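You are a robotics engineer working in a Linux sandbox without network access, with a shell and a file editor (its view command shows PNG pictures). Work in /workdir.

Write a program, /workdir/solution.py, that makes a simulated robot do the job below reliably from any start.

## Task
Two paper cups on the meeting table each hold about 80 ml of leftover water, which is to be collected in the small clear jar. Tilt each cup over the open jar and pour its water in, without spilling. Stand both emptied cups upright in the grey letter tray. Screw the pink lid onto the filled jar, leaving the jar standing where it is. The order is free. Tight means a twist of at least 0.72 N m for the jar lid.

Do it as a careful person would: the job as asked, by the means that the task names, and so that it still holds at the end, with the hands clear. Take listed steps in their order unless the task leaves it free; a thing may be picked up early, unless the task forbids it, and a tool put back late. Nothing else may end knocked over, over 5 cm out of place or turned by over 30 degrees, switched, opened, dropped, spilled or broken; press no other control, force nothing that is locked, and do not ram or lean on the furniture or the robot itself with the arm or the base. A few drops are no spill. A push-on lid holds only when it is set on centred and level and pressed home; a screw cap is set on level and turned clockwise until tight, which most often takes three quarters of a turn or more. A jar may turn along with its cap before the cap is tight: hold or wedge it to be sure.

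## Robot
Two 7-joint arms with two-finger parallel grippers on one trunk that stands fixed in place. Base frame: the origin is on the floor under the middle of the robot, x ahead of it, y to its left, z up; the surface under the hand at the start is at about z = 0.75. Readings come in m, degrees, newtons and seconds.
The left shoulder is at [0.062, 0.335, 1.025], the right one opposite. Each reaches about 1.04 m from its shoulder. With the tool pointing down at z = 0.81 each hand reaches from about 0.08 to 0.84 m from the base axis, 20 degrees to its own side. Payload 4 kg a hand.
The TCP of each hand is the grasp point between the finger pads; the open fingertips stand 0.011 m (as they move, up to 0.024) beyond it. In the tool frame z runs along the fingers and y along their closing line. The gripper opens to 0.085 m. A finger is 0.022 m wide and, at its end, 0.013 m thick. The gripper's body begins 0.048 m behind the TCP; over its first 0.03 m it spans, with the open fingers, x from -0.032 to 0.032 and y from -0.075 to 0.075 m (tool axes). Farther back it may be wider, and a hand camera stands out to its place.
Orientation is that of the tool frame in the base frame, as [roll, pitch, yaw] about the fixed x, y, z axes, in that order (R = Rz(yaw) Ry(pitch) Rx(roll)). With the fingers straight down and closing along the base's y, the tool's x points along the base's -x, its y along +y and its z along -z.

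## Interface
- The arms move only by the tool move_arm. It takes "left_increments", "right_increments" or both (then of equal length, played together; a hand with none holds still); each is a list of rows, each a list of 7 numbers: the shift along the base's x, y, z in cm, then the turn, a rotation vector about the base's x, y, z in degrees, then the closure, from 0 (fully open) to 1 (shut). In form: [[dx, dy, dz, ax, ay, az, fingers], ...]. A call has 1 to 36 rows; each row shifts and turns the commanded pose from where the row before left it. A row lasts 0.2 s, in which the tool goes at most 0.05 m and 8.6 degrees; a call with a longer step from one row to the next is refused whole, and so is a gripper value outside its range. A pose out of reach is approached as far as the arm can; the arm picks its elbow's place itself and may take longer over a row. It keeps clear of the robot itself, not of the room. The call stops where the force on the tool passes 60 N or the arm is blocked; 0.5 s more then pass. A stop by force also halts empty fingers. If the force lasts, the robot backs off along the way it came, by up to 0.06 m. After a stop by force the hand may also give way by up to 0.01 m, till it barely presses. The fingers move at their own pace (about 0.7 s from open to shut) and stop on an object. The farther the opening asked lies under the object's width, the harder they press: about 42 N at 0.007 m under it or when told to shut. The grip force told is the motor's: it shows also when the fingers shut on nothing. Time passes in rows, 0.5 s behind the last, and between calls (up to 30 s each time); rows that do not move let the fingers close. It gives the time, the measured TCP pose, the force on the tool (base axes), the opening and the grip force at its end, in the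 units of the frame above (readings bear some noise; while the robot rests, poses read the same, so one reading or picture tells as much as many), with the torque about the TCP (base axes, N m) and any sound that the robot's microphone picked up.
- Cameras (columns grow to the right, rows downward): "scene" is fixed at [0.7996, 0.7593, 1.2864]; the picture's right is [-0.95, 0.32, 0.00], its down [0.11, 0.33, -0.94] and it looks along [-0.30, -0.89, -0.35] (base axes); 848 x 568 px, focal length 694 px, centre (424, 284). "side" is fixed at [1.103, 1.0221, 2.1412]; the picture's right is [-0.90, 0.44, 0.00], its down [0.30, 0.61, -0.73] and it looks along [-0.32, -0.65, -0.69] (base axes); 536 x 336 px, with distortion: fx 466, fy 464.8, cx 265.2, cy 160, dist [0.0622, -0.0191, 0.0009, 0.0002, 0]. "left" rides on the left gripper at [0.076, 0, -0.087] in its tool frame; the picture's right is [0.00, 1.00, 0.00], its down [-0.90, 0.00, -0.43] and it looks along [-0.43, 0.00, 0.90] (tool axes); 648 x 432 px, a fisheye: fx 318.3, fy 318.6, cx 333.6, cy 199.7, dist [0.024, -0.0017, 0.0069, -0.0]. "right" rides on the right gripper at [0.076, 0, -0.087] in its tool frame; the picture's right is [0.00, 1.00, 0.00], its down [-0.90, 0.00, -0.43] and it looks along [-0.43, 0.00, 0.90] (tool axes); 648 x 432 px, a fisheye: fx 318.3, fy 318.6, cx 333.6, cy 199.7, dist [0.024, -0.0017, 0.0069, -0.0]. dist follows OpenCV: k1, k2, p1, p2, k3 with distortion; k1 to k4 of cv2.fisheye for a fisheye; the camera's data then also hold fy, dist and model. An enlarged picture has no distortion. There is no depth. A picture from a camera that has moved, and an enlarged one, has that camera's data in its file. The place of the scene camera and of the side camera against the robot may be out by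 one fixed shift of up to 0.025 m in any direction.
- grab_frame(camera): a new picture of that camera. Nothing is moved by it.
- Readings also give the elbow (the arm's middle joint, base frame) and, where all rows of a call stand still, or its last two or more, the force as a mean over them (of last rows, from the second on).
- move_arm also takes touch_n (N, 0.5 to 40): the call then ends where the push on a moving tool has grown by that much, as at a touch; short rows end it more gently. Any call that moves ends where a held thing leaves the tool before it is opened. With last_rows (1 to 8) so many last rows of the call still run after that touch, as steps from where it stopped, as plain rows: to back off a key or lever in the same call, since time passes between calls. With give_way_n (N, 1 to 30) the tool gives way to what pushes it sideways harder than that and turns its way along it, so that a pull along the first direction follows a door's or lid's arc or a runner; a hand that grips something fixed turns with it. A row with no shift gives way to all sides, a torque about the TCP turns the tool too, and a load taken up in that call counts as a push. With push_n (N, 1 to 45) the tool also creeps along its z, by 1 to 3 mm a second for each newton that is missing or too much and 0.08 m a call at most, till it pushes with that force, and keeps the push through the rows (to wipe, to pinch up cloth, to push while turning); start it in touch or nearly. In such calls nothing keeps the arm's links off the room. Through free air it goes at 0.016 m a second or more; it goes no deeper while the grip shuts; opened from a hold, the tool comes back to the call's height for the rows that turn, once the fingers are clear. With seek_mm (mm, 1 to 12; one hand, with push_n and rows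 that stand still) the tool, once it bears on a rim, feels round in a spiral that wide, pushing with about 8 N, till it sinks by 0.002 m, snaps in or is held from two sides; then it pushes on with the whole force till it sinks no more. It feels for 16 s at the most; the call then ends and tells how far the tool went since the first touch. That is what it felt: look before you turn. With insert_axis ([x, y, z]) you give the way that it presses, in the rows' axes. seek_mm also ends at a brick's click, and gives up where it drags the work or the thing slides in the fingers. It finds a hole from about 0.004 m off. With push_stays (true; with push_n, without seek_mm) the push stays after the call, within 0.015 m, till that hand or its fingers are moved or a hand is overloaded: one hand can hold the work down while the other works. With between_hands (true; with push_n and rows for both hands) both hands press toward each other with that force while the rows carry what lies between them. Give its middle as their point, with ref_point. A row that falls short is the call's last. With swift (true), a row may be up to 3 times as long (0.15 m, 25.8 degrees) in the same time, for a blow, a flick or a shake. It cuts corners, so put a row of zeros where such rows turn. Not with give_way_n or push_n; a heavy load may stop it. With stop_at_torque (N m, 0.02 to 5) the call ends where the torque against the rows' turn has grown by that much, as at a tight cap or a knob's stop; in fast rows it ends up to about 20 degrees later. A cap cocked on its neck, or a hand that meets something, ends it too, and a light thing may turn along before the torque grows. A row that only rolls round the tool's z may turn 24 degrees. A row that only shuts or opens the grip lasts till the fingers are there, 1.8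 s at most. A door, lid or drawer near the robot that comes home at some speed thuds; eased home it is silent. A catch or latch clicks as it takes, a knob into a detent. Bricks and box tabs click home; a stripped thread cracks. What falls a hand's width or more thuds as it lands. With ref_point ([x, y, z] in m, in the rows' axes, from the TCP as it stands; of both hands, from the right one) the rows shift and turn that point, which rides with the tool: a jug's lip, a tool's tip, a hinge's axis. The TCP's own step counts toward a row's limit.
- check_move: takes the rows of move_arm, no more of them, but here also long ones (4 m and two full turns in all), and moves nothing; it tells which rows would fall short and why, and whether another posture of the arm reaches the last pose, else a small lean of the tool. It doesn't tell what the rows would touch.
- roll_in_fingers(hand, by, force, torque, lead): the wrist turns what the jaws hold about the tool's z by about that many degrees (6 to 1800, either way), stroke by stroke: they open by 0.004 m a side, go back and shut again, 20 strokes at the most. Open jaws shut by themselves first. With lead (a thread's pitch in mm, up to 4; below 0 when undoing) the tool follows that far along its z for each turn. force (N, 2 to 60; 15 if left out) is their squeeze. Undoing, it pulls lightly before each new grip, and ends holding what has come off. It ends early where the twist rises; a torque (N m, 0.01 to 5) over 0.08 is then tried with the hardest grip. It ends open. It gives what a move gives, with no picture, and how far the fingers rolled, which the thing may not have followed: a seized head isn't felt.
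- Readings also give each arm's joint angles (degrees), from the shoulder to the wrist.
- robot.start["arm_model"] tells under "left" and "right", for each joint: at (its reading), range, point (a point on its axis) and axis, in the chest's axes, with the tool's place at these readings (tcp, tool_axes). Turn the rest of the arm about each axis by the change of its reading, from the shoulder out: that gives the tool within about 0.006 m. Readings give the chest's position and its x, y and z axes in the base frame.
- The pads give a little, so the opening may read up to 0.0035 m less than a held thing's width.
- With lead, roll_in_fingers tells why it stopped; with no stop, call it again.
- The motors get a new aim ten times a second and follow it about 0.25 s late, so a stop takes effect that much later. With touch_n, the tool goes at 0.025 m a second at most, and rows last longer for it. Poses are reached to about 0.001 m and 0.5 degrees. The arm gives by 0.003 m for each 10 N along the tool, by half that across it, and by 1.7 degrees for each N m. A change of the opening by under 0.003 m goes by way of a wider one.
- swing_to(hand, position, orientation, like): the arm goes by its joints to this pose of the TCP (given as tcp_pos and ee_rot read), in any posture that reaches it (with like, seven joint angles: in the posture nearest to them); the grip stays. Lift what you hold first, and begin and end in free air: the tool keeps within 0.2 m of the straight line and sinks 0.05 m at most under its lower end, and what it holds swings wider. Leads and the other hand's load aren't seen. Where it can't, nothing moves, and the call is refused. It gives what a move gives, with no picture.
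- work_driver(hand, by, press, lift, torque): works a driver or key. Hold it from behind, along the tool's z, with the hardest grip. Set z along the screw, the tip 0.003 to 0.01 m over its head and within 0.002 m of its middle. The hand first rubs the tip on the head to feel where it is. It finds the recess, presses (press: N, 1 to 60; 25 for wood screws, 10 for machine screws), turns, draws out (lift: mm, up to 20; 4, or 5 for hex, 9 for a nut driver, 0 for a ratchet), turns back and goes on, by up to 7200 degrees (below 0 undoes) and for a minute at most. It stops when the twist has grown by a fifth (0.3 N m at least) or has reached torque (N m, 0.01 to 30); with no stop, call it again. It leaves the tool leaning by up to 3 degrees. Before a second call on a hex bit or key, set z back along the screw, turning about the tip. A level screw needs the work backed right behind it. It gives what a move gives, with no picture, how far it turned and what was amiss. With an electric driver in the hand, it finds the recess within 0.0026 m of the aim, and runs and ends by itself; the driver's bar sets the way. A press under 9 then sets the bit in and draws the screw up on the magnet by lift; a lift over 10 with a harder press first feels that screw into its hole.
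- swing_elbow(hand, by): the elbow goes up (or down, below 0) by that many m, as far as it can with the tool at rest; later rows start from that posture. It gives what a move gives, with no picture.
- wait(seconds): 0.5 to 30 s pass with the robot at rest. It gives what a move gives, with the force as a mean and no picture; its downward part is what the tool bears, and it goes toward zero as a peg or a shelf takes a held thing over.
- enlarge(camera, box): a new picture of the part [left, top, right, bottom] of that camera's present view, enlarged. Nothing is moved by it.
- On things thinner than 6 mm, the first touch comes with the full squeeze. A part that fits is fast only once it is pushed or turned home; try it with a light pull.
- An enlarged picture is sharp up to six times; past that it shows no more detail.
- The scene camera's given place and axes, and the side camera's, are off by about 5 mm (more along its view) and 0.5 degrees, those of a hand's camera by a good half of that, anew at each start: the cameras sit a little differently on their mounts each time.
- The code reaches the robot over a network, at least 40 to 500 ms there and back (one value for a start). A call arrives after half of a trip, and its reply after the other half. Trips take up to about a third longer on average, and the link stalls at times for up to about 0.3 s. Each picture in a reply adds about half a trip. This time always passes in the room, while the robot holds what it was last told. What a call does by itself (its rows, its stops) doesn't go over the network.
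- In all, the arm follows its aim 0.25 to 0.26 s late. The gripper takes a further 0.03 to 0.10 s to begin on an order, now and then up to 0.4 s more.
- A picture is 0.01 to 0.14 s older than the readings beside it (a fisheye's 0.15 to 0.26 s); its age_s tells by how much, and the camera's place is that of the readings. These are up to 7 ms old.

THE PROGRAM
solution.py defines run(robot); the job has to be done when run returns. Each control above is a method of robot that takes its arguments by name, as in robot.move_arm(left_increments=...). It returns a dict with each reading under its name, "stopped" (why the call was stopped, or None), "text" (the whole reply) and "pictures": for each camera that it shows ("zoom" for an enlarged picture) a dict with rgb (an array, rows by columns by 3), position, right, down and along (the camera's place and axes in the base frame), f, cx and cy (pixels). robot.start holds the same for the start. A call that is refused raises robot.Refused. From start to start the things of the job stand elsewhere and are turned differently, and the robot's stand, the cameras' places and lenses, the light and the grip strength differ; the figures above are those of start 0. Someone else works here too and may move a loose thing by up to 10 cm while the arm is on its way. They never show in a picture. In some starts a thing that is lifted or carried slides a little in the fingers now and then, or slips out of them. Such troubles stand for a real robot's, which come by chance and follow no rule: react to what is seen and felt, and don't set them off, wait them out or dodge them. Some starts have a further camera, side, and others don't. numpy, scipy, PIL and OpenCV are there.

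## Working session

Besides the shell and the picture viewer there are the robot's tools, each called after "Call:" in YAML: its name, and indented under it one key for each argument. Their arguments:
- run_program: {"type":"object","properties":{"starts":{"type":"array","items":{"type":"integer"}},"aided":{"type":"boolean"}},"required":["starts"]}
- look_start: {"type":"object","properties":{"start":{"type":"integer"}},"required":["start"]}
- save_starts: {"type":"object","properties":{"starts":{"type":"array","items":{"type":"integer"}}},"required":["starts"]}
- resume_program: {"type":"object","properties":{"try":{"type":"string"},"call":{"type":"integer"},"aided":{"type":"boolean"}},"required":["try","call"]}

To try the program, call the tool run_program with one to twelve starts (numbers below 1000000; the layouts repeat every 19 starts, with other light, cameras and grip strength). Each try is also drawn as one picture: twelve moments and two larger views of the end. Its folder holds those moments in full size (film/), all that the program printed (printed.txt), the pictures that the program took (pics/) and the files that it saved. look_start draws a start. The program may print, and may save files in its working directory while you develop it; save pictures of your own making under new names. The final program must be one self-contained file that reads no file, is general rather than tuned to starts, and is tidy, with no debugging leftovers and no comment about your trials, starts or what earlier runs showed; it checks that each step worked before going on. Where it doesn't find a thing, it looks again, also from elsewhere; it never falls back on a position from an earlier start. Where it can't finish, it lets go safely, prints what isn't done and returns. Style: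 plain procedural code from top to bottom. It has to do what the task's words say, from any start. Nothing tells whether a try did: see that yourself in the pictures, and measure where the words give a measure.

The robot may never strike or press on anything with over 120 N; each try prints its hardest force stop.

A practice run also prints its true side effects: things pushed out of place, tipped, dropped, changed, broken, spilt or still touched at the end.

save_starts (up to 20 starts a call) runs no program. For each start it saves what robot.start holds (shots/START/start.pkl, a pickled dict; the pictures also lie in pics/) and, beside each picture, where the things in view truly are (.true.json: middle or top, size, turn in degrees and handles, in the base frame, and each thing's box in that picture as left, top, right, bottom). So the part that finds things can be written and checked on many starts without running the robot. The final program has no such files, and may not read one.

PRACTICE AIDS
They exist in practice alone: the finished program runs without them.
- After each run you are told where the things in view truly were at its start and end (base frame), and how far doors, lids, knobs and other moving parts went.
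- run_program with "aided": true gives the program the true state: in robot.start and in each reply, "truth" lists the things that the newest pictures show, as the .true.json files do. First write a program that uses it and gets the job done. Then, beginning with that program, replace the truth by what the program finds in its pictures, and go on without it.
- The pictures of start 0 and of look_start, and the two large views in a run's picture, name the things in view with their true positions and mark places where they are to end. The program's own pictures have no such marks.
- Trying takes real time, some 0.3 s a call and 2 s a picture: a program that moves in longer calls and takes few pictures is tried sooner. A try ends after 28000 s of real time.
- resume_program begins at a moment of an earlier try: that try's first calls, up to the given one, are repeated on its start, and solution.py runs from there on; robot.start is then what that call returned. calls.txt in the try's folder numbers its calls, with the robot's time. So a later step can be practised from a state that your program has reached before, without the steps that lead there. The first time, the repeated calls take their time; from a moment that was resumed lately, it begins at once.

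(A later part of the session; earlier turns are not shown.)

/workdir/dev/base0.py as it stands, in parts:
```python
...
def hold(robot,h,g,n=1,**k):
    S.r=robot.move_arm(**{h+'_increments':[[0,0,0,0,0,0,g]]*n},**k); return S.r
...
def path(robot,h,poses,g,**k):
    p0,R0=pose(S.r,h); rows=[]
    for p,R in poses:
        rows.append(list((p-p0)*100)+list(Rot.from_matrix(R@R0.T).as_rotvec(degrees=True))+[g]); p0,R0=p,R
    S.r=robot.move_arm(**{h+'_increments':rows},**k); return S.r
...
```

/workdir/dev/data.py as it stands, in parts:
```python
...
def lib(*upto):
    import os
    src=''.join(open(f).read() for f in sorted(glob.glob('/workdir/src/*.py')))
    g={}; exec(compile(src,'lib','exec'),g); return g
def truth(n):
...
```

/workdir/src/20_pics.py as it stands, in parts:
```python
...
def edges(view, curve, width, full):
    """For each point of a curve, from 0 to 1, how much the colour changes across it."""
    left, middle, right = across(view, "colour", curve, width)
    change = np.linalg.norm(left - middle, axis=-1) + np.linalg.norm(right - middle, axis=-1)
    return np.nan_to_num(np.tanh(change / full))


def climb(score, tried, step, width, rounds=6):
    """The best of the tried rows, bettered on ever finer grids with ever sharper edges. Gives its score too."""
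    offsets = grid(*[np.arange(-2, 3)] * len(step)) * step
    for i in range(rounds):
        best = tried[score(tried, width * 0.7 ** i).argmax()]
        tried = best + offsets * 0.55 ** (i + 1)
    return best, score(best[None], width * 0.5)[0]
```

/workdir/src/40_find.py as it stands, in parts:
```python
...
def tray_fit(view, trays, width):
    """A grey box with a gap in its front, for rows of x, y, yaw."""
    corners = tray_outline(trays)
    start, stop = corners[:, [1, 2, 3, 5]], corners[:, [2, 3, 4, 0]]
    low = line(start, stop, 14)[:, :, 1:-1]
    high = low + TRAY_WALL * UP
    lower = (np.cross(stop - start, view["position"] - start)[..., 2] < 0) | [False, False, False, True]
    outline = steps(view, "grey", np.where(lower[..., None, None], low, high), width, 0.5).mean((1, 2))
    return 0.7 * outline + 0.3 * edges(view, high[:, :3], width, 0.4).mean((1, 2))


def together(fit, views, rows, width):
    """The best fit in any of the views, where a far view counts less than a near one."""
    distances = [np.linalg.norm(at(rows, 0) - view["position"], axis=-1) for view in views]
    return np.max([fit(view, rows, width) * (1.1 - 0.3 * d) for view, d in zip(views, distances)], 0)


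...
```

```bash
cd /workdir; cat > src/00_head.py <<'E'
"""Pour two paper cups into the jar, stand them in the letter tray, and screw the jar's lid on.

The hand cameras find the things. A pose is a row of x, y, z, azimuth, pitch and roll: the fingers
point along the azimuth, pitched down, and at no roll they close level, with the camera on top.
A plan is a list of poses. Each step makes many plans and takes the easiest that the arm can follow.
"""
from types import SimpleNamespace

import cv2
import numpy as np
from scipy.spatial.transform import Rotation

# The things (m). Heights count from the surface that a thing stands on.
TABLE = 0.75
CUP_HEIGHT, CUP_RIM, CUP_FOOT, CUP_TAPER = 0.112, 0.0448, 0.0295, 0.13
SLEEVE, BAND = (0.020, 0.0865), (0.045, 0.061)
JAR_HEIGHT, JAR_RADIUS = 0.093, 0.036
RING_HEIGHT, RING_RADIUS = 0.076, 0.029
LID_HEIGHT, LID_RADIUS = 0.015, 0.0305
LID_SEATED, THREAD_LEAD = 0.0845, 0.004
TRAY_HALF, TRAY_WALL, TRAY_FLOOR, TRAY_STUB = np.array([0.1275, 0.1725]), 0.065, 0.004, 0.05

# The robot.
HANDS = ("left", "right")
SIDE = {"left": 1, "right": -1}
OTHER = {"left": "right", "right": "left"}
SHOULDER = {hand: np.array([0.062, 0.335 * SIDE[hand], 1.025]) for hand in HANDS}
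UPPER_ARM, FOREARM, HAND_LENGTH = 0.4208, 0.3143, 0.3095
FULL_GAP = 0.085
CAMERA_MOUNT, CAMERA_TILT = np.array([0.076, 0.0, -0.087]), np.radians(25.5)
UP = np.array([0.0, 0.0, 1.0])

# How the things are handled.
TRAVEL = 0.22                                    # height of the TCP at which a held cup clears everything
CUP_PITCH, CUP_GRIP, CUP_AHEAD, CUP_GAP = 25, 0.064, 0.011, 0.0685
JAR_PITCH, JAR_GRIP, JAR_AHEAD = 10, 0.04, 0.008
LID_GRIP, LID_LOOSE = 0.021, 0.07
TIGHT, TIGHT_ENOUGH = 1.05, 0.8                  # N m
POUR = np.array([                                # roll; the lip's distance short of the jar's axis, and over its mouth
    [45, 0.012, 0.125], [45, 0.012, 0.05], [60, 0.008, 0.028], [72, 0.006, 0.017],
    [82, 0.005, 0.013], [103, 0.004, 0.012], [122, 0.002, 0.012]])
GLANCES = ((30, 30), (30, 55), (0, 30), (0, 60), (-35, 35), (45, 20), (-35, 60))    # inward azimuth, pitch
E
cat > src/10_geom.py <<'E'


# ---------------------------------------------------------------- geometry

def length(v):
    return np.linalg.norm(v, axis=-1)


def unit(v):
    return v / np.maximum(length(v), 1e-12)[..., None]


def heading(degrees):
    """Level unit vectors that point this many degrees left of the base's x."""
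    a = np.radians(degrees)
    return np.stack([np.cos(a), np.sin(a), np.zeros_like(a)], -1)


def bearing(v):
    return np.degrees(np.arctan2(v[..., 1], v[..., 0]))


def at(xy, height):
    """Points at a height over the table."""
    xy = np.asarray(xy, float)[..., :2]
    return np.concatenate([xy, np.full(xy.shape[:-1] + (1,), TABLE + height)], -1)


def grid(*axes):
    return np.stack(np.meshgrid(*axes, indexing="ij"), -1).reshape(-1, len(axes))


def square(half, step):
    return grid(*[np.arange(-half, half + step / 2, step)] * 2)


def line(a, b, count):
    return a[..., None, :] + np.linspace(0, 1, count)[:, None] * (b - a)[..., None, :]


def arc(centre, radius, azimuth, start, stop, count):
    """Level arcs, with their ends given in degrees from an azimuth."""
    return centre[..., None, :] + radius * heading(np.asarray(azimuth)[..., None] + np.linspace(start, stop, count))


def on_tray(tray, points):
    """Points given along the tray's own x and y, on the table, for rows of x, y, yaw."""
    yaw = tray[..., 2:]
    return at(tray, 0)[..., None, :] + points[:, :1] * heading(yaw) + points[:, 1:] * heading(yaw + 90)


def tray_outline(tray):
    """The foot of the tray's wall, anticlockwise from one end of the gap in its front to the other."""
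    x, y = TRAY_HALF
    return on_tray(tray, np.array([[x - TRAY_STUB, -y], [x, -y], [x, y], [-x, y], [-x, -y], [TRAY_STUB - x, -y]]))


def poses(points, azimuth, pitch, roll=0.0):
    return np.stack(np.broadcast_arrays(*np.moveaxis(points, -1, 0), azimuth, pitch, roll), -1).astype(float)


def frames(pose):
    """The tool's axes at poses, as the columns of matrices."""
    turns = Rotation.from_euler("ZYZ", pose.reshape(-1, 6)[:, 3:] + [0, 90, 180], degrees=True)
    return turns.as_matrix().reshape(pose.shape[:-1] + (3, 3))


def shifted(pose, back=0.0, up=0.0):
    """Poses drawn back against their azimuth and raised."""
    return np.concatenate([pose[..., :3] - back * heading(pose[..., 3]) + up * UP, pose[..., 3:]], -1)


def raised(pose, height=TRAVEL):
    return shifted(pose, up=np.maximum(TABLE + height - pose[..., 2:3], 0))
E
sed -i 's/np.linalg.norm(\([^()]*\), axis=-1)/length(\1)/g' src/20_pics.py src/40_find.py
python - <<'E'
s=open('/workdir/src/40_find.py').read()
s=s.replace('''np.linalg.norm(at(rows, 0) - view["position"], axis=-1)''','''length(at(rows, 0) - view["position"])''')
s=s.replace('''0.3 * edges(view, high[:, :3], width, 0.4).mean((1, 2))''','''edges(view, high, width, 0.4).mean(2) @ [0.12, 0.12, 0.12, -0.12]''')
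s+='''

def find_rim(view, expected):
    """The middle of a held cup's rim, the cup's axis and the fit, near where the middle of an upright cup is expected."""
    across_fingers = view["axes"][:, 1]
    upright = view["axes"] @ expected[1]

    def axis(tilt):
        return Rotation.from_rotvec(tilt[..., None] * across_fingers, degrees=True).apply(upright)

    def score(rows, width):
        a = np.radians(np.arange(0, 360, 7.5))[:, None]
        spokes = np.cos(a) * across_fingers + np.sin(a) * np.cross(axis(rows[:, 3]), across_fingers)[:, None]
        return edges(view, rows[:, None, :3] + CUP_RIM * spokes, width, 0.5).mean(1)

    ahead = np.cross(upright, across_fingers)
    near = grid(np.linspace(-0.015, 0.015, 13), np.linspace(-0.0325, 0.01, 18), np.linspace(-15, 15, 7))
    middles = view["tcp"] + view["axes"] @ expected[0] + near[:, :1] * ahead + near[:, 1:2] * upright
    best, fit = climb(score, np.c_[middles, near[:, 2]], [0.002, 0.002, 0.002, 3], 0.002)
    return np.array([best[:3] - view["tcp"], axis(best[3])]) @ view["axes"], fit
'''
open('/workdir/src/40_find.py','w').write(s)
E
cat > src/50_plan.py <<'E'


# ---------------------------------------------------------------- planning

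def arm_links(hand, pose):
    """The wrist from the shoulder, and the directions of the upper arm and the forearm with the elbow up."""
    wrist = pose[..., :3] - HAND_LENGTH * frames(pose)[..., 2] - SHOULDER[hand]
    out, span = unit(wrist), length(wrist)[..., None]
    along = (UPPER_ARM ** 2 - FOREARM ** 2 + span ** 2) / (2 * span)
    elbow = along * out + np.sqrt((UPPER_ARM ** 2 - along ** 2).clip(1e-6)) * unit(UP - out * out[..., 2:])
    return wrist, unit(elbow), unit(wrist - elbow)


def joint_angles(hand, pose):
    """The joint angles for a pose with the elbow up."""
    wrist, upper, fore = arm_links(hand, pose)
    hinge = unit(np.cross(upper, fore))
    to_tool = np.array([np.cross(hinge, fore), hinge, fore]) @ frames(pose) * [-1, -1, 1]
    a, b, c = Rotation.from_matrix(to_tool).as_euler("ZYZ", degrees=True)
    if abs(a) > 90:
        a, b, c = a - 180 * np.sign(a), -b, c - 180 * np.sign(c)
    angles = np.array([bearing(wrist), np.degrees(np.arctan2(upper @ heading(bearing(wrist)), upper[2])), 0,
                       np.degrees(np.arccos(upper @ fore)), a, b, c])
    return angles * ([-1, 1, 1, 1, 1, 1, 1] if hand == "left" else [1, 1, -1, 1, -1, 1, -1])


def hand_balls(pose, gap, load=0.0):
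    """Middles and radii of balls that fill the hand, its camera, the wrist and a load round the TCP."""
    y = gap / 2
    finger = np.array([[0, y + 0.005, 0.002, 0.011], [0, y + 0.007, -0.02, 0.012], [0, y + 0.012, -0.042, 0.02],
                       [0, y + 0.012, -0.065, 0.02], [0, 0.035, -0.08, 0.025]])
    body = [[0, 0, -0.078, 0.032], [0, 0, -0.11, 0.039], [0, 0, -0.135, 0.039], [0, 0, -0.18, 0.048],
            [0, 0, -0.22, 0.048], [0, 0, -0.26, 0.048], [0, 0, -0.31, 0.062], [0.079, 0, -0.096, 0.02], [0, 0, 0, load]]
    balls = np.concatenate([finger, finger * [1, -1, 1, 1], body])
    return pose[..., None, :3] + balls[:, :3] @ np.swapaxes(frames(pose), -1, -2), balls[:, 3]


def clear_of(balls, start, stop, radius, height):
    """The least distance of balls from a wall along a line on the table; with no length, from a round thing."""
    middles, radii = balls
    offset, run = middles[..., :2] - start[:2], stop[:2] - start[:2]
    share = (offset @ run / (run @ run + 1e-12)).clip(0, 1)
    beside = length(offset - share[..., None] * run) - radius
    return (np.hypot(beside.clip(0), (middles[..., 2] - TABLE - height).clip(0)) - radii).min(-1)


def clearance(job, balls, besides):
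    """The least distance of balls from the things, and from the chairs that may stand behind the table's edge."""
    outline = tray_outline(job.tray.at)
    walls = [(a, b, 0.002, TRAY_WALL) for a, b in zip(outline, outline[1:])]
    walls += [(thing.at, thing.at, thing.radius, thing.height) for thing in (*job.cups, job.jar, job.lid)
              if not any(thing is other for other in (*besides, *job.held.values()))]
    behind, left = heading(job.edge[0]) * (job.edge[1] - 0.35), heading(job.edge[0] + 90)
    walls.append((behind - 2 * left, behind + 2 * left, 0.1, 0.22))
    return np.min([clear_of(balls, *wall) for wall in walls], 0)


def crowding(room):
    return np.where(room > 0.002, 3 * np.exp(-room.clip(0) / 0.012), np.inf)


def strain(hand, pose):
    """How near poses come to the arm's limits; infinite beyond them."""
    wrist, _, fore = arm_links(hand, pose)
    span = length(wrist)
    bend = np.degrees(np.arccos((fore * frames(pose)[..., 2]).sum(-1).clip(-1, 1)))
    possible = (span > 0.27) & (span < 0.724) & (bend < 108) & (wrist[..., 0] > 0.08)
    return np.where(possible, ((span - 0.52) / 0.2) ** 4 + (bend / 100) ** 4, np.inf)


def effort(job, hand, plans, gap, besides=(), load=0.0):
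    """How awkward each plan is for an arm; infinite where it is out of reach or touches something."""
    room = clearance(job, hand_balls(line(plans[:, :-1], plans[:, 1:], 4), gap, load), besides).min((1, 2))
    askew = np.abs(plans[:, 0, 3] - bearing(plans[:, -1] - poses(SHOULDER[hand], 0, 0)))
    return strain(hand, plans).max(1) + crowding(room) + (askew / 90) ** 2


def azimuths(hand, spot, most):
    return bearing(at(spot, 0) - SHOULDER[hand]) + np.arange(-most, most + 1, 6.0)


def grip_plans(job, hand, thing, height, pitch, ahead):
    """Plans to come down behind a thing and put the open fingers round it, and their efforts."""
    grip = shifted(poses(at(thing.at, height), azimuths(hand, thing.at, 120), pitch), ahead)
    before = shifted(grip, 0.08, 0.03)
    plans = np.stack([raised(before), before, grip], 1)
    return plans, effort(job, hand, plans, FULL_GAP, [thing]) + strain(hand, raised(grip))


def upright_hold():
    """The middle of the rim and the axis of a cup just gripped, in the tool frame."""
    return np.array([[CUP_AHEAD, 0, CUP_HEIGHT - CUP_GRIP], UP]) @ frames(poses(np.zeros(3), 0, CUP_PITCH))


def pour_poses(jar, azimuth, side, hold):
    """The poses that roll a held cup to one side with its lip over the jar's mouth."""
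    pose = poses(np.zeros(3), np.asarray(azimuth)[..., None], CUP_PITCH, side * POUR[:, 0])
    middle, axis = frames(pose) @ hold[0], frames(pose) @ hold[1]
    lip = middle + CUP_RIM * unit(axis * axis[..., 2:] - UP)
    pose[..., :3] = at(jar, JAR_HEIGHT) - POUR[:, 1:2] * heading(bearing(axis)) + POUR[:, 2:] * UP - lip
    return pose


def pour_plans(job, hand, cup, hold):
    plans = np.concatenate([pour_poses(job.jar.at, azimuths(hand, job.jar.at, 90), side, hold) for side in (1, -1)])
    plans = np.concatenate([raised(plans[:, :1]) * [1, 1, 1, 1, 1, 0], plans], 1)
    return plans, effort(job, hand, plans, CUP_GAP, [cup, job.jar], load=0.06)


def stand_plans(job, hand, cup, hold, spots):
    """Plans to stand a held cup on one of the spots and draw the hand back, their efforts and their spots."""
    turns = azimuths(hand, spots.mean(0), 90)
    spots = np.repeat(spots, len(turns), 0)
    lean = np.degrees(np.arctan2(-hold[1, 2], hold[1, 0]))
    stand = poses(spots, np.tile(turns, len(spots) // len(turns)), lean)
    stand[:, :3] -= frames(stand) @ (hold[0] - CUP_HEIGHT * hold[1])
    away = shifted(stand, 0.06, 0.035)
    plans = np.stack([raised(stand), stand, away, raised(away)], 1)
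    others = [other.at for other in job.cups if other is not cup] + [job.jar.at, job.lid.at]
    room = np.min([length(spots[:, :2] - other) for other in others], 0) - 2 * CUP_RIM
    return plans, effort(job, hand, plans, FULL_GAP, [cup]) + crowding(room), spots


def tray_plans(job, hand, cup, hold):
    inside = grid(np.linspace(-0.07, 0.07, 8), np.linspace(-0.115, 0.115, 13))
    plans, efforts, spots = stand_plans(job, hand, cup, hold, on_tray(job.tray.at, inside) + TRAY_FLOOR * UP)
    margin = (TRAY_HALF - np.abs(inside)).min(1) - CUP_RIM
    return plans, efforts + np.repeat(crowding(margin), len(plans) // len(inside)), spots


def room_for_next(job, cup, spots):
    """For each spot of a cup in the tray, the least effort with which the other cup can then be stood there."""
    later = [other for other in job.cups if other is not cup and not other.stored]
    if not later:
        return 0.0
    first = best_hand(job, later[0])
    options = [tray_plans(job, hand, later[0], upright_hold()) for hand in (first, OTHER[first])]
    plans, efforts, places = (np.concatenate(parts) for parts in zip(*options))
    efforts[len(efforts) // 2:] += 5
    possible = np.isfinite(efforts)
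    balls = hand_balls(plans[possible, 1:3], FULL_GAP)
    distinct, which = np.unique(spots, axis=0, return_inverse=True)
    rooms = [np.minimum(clear_of(balls, spot, spot, CUP_RIM, CUP_HEIGHT).min(1), length(places[possible] - spot) - 2 * CUP_RIM)
             for spot in distinct]
    return (efforts[possible] + crowding(np.array(rooms))).min(1, initial=30)[which.ravel()]


def best_hand(job, cup):
    """The hand that can grip a cup and do most of what is left to do with it."""
    def burden(hand):
        grip = grip_plans(job, hand, cup, CUP_GRIP, CUP_PITCH, CUP_AHEAD)[1].min()
        pour = pour_plans(job, hand, cup, upright_hold())[1].min(initial=40) if cup.full else 0
        return grip + pour + tray_plans(job, hand, cup, upright_hold())[1].min(initial=20)

    return min(HANDS, key=burden)


def relay_spots(job, cup):
    """Spots on the table, between the cup and the jar and round them."""
    spots = (cup.at + job.jar.at) / 2 + square(0.2, 0.04)
    spots = spots[(spots @ heading(job.edge[0])[:2] > job.edge[1] + 0.1) & (length(spots - job.tray.at[:2]) > 0.28)]
    return at(spots, 0)


def turn_poses(spot, height, turns, pitch, offset):
    """Poses at these azimuths that keep a point of the tool frame over a spot, at a height."""
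    pose = poses(at(spot, height), turns, pitch)
    pose[..., :3] -= frames(pose) @ offset
    return pose


def stroke(job, hand, pitch, holder_pose):
    """The azimuths, in clockwise order, of the longest turn that a hand can make on the jar's lid."""
    turns = azimuths(hand, job.jar.at, 150)[::-1]
    pose = turn_poses(job.jar.at, LID_SEATED + LID_GRIP, turns, pitch, np.zeros(3))
    (ours, our_radii), (theirs, their_radii) = hand_balls(pose, LID_LOOSE), hand_balls(holder_pose, 2 * JAR_RADIUS)
    room = (length(ours[:, :, None] - theirs) - our_radii[:, None] - their_radii).min((1, 2))
    free = np.isfinite(strain(hand, pose) + strain(hand, shifted(pose, up=0.05))) & (room > 0)
    runs = np.split(turns, np.flatnonzero(~free))
    return max((run[np.isin(run, turns[free])] for run in runs), key=len)
E
cat > dev/t3.py <<'E'
import sys,time; sys.path[:0]=['dev','.']
from data import *; G=lib(); globals().update(G)
np.set_printoptions(suppress=True,linewidth=200,precision=2)
def mkjob(n):
    T=truth(n); N=SimpleNamespace; az=45 if n%19 in (15,16) else 0
    return N(cups=[N(at=c,radius=CUP_RIM,height=CUP_HEIGHT,full=True,stored=False) for c in T['cups']],jar=N(at=T['jar'],radius=JAR_RADIUS,height=JAR_HEIGHT),lid=N(at=T['lid'],radius=LID_RADIUS,height=LID_HEIGHT),tray=N(at=T['tray']),edge=(az,heading(az)[:2]@T['lid']-.12),held={})
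if __name__=='__main__':
  for n in range(19):
    job=mkjob(n); t=time.time(); s=f'{n}'
    for cup in sorted(job.cups,key=lambda c:length(c.at-job.jar.at)):
        h=best_hand(job,cup)
        P,E=grip_plans(job,h,cup,CUP_GRIP,CUP_PITCH,CUP_AHEAD); s+=f' | {h[0]} grip {E.min():.1f} az {P[E.argmin(),0,3]:.0f}'
        job.held[h]=cup
        P,E=pour_plans(job,h,cup,upright_hold()); s+=f' pour {E.min():.1f} {P[E.argmin(),-1,3]:.0f} {P[E.argmin(),-1,5]:.0f}'
        P,E,S=tray_plans(job,h,cup,upright_hold())
        if not np.isfinite(E.min()):
            s+=' RELAY'; h=OTHER[h]; P,E,S=tray_plans(job,h,cup,upright_hold())
        E2=E+room_for_next(job,cup,S); i=E2.argmin(); d=S[i]-at(job.tray.at,0)
        s+=f' tray {E[i]:.1f} {E2[i]:.1f} az {P[i,0,3]:.0f} at {d@heading(job.tray.at[2]):.2f},{d@heading(job.tray.at[2]+90):.2f}'
        cup.at=S[i,:2]; cup.full=False; cup.stored=True; job.held={}
    h=min(HANDS,key=lambda h:length(at(job.jar.at,0)-SHOULDER[h])); job.held[h]=job.lid
    P,E=grip_plans(job,OTHER[h],job.jar,JAR_GRIP,JAR_PITCH,JAR_AHEAD); s+=f' | lid {h[0]} hold {E.min():.1f} {P[E.argmin(),0,3]:.0f}'
    s+=' strokes '+str([6*len(stroke(job,h,p,P[E.argmin(),-1])) for p in (90,80,72,65)])
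    print(s,round(time.time()-t,1))
E
python dev/t3.py
```

```text
0 | r grip 2.0 az 126 pour 0.4 3 122 tray 0.4 1.3 az 8 at -0.03,0.06 | l grip 0.4 az -91 pour 0.4 -79 122 tray 0.9 0.9 az -35 at -0.03,-0.08 | lid l hold 1.2 87 strokes [306, 306, 306, 204] 13.1
1 | r grip 0.1 az 47 pour 0.0 34 122 tray 1.4 3.3 az 16 at -0.03,-0.02 | l grip 0.6 az -53 pour 0.1 -9 -122 tray 1.9 1.9 az -30 at 0.03,0.08 | lid l hold 0.5 58 strokes [306, 222, 198, 102] 11.9
2 | l grip 0.8 az -80 pour 0.1 -54 -122 tray 1.7 2.3 az -18 at 0.01,0.06 | r grip 0.4 az 0 pour 1.0 75 -122 tray 0.6 0.6 az -8 at 0.03,-0.08 | lid r hold 0.6 -90 strokes [306, 306, 306, 126] 11.9
3 | l grip 0.4 az -68 pour 0.1 -74 122 tray 1.0 2.1 az -23 at 0.01,0.02 | r grip 0.1 az 65 pour 1.2 85 -122 tray 1.1 1.1 az 30 at -0.03,-0.10 | lid r hold 0.7 -98 strokes [306, 306, 138, 114] 11.8
4 | r grip 0.4 az 6 pour 0.3 -11 122 tray 0.7 3.1 az 12 at 0.03,-0.08 | l grip 0.0 az -69 pour 0.1 -51 122 tray 2.4 2.4 az -33 at -0.03,0.08 | lid r hold 0.7 -75 strokes [306, 306, 306, 174] 11.8
5 | r grip 0.5 az -43 pour 0.0 12 -122 tray 2.1 4.3 az 24 at -0.05,-0.04 | r grip 1.9 az 35 pour 0.0 12 -122 tray 2.2 2.2 az 12 at 0.05,-0.10 | lid r hold 0.2 -34 strokes [0, 0, 102, 78] 11.5
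6 | r grip 0.4 az 15 pour 0.2 62 -122 tray 0.9 1.7 az 15 at -0.01,0.04 | r grip 0.7 az -49 pour 0.2 62 -122 tray 0.7 0.7 az -3 at 0.01,-0.08 | lid l hold 0.9 80 strokes [306, 306, 306, 192] 11.8
7 | l grip 0.3 az -26 pour 0.1 -59 122 tray 0.1 0.6 az -24 at -0.03,0.08 | r grip 0.2 az 26 pour 0.6 68 -122 tray 0.5 0.5 az 41 at -0.03,-0.08 | lid r hold 0.7 -83 strokes [306, 306, 306, 180] 11.4
8 | l grip 0.1 az -61 pour 0.0 -62 122 tray 1.5 2.1 az -32 at -0.01,-0.10 | r grip 0.3 az 11 pour 0.8 71 -122 tray 0.5 0.5 az 1 at -0.01,0.08 | lid r hold 0.6 -86 strokes [306, 306, 306, 174] 12.0
9 | r grip 0.1 az 52 pour 0.0 27 122 tray 0.9 1.6 az 15 at 0.01,0.04 | l grip 0.0 az -47 pour 0.1 -13 -122 tray 1.2 1.2 az -19 at 0.01,-0.10 | lid l hold 0.6 63 strokes [306, 246, 210, 114] 11.7
10 | r grip 0.1 az 47 pour 0.3 -7 122 tray 0.1 0.9 az 11 at -0.03,0.08 | l grip 0.3 az -58 pour 0.1 -32 -122 tray 0.7 0.7 az -25 at 0.01,-0.06 | lid r hold 0.7 -8 strokes [306, 306, 306, 126] 13.0
11 | l grip 3.5 az -24 pour 0.0 -41 -122 tray 1.2 3.3 az -11 at -0.01,-0.02 | l grip 0.5 az -56 pour 0.0 -41 -122 tray 2.1 2.1 az 7 at 0.05,0.08 | lid r hold 0.4 -65 strokes [306, 306, 306, 138] 12.5
12 | r grip 0.3 az 43 pour 0.1 23 122 tray 1.0 1.8 az 10 at 0.01,0.04 | r grip 0.3 az 31 pour 0.1 23 122 tray 0.8 0.8 az 22 at -0.03,-0.08 | lid l hold 0.7 65 strokes [306, 186, 174, 108] 12.7
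13 | r grip 0.1 az 54 pour 0.0 31 122 tray 0.3 0.9 az 5 at 0.01,-0.08 | r grip 0.3 az 19 pour 0.0 31 122 tray 0.7 0.7 az 35 at 0.03,0.04 | lid l hold 0.4 7 strokes [0, 78, 126, 108] 12.9
14 | l grip 0.2 az -53 pour 0.0 -36 -122 tray 1.2 2.1 az -31 at -0.01,0.06 | l grip 0.5 az 50 pour 0.0 -36 -122 tray 0.8 0.8 az -19 at -0.03,-0.08 | lid r hold 0.4 -12 strokes [0, 0, 90, 90] 11.7
15 | l grip 0.2 az 23 pour 0.6 -45 122 tray 0.3 0.8 az 57 at -0.05,-0.10 | l grip 2.3 az 123 pour 0.6 -45 122 tray 0.4 0.4 az 57 at -0.03,0.04 | lid l hold 0.6 91 strokes [306, 306, 306, 168] 12.4
16 | l grip 0.2 az 24 pour 0.9 59 -122 tray 0.6 1.5 az -12 at 0.03,-0.10 | l grip 0.9 az 99 pour 0.9 59 -122 tray 0.8 0.8 az 78 at 0.03,0.08 | lid l hold 0.8 98 strokes [306, 306, 306, 180] 12.3
17 | l grip 0.6 az -31 pour 0.0 -53 122 tray 1.0 2.2 az -13 at -0.03,-0.10 | r grip 0.5 az 104 pour 0.7 62 -122 tray 1.0 1.0 az 9 at -0.01,0.06 | lid r hold 0.5 -77 strokes [306, 306, 306, 162] 11.4
18 | r grip 2.0 az 95 pour 0.4 3 122 tray 0.2 0.7 az 31 at 0.01,-0.08 | l grip 0.2 az -55 pour 0.4 6 -122 tray 0.5 0.5 az -46 at -0.03,0.06 | lid l hold 1.2 87 strokes [306, 306, 306, 204] 12.9
```

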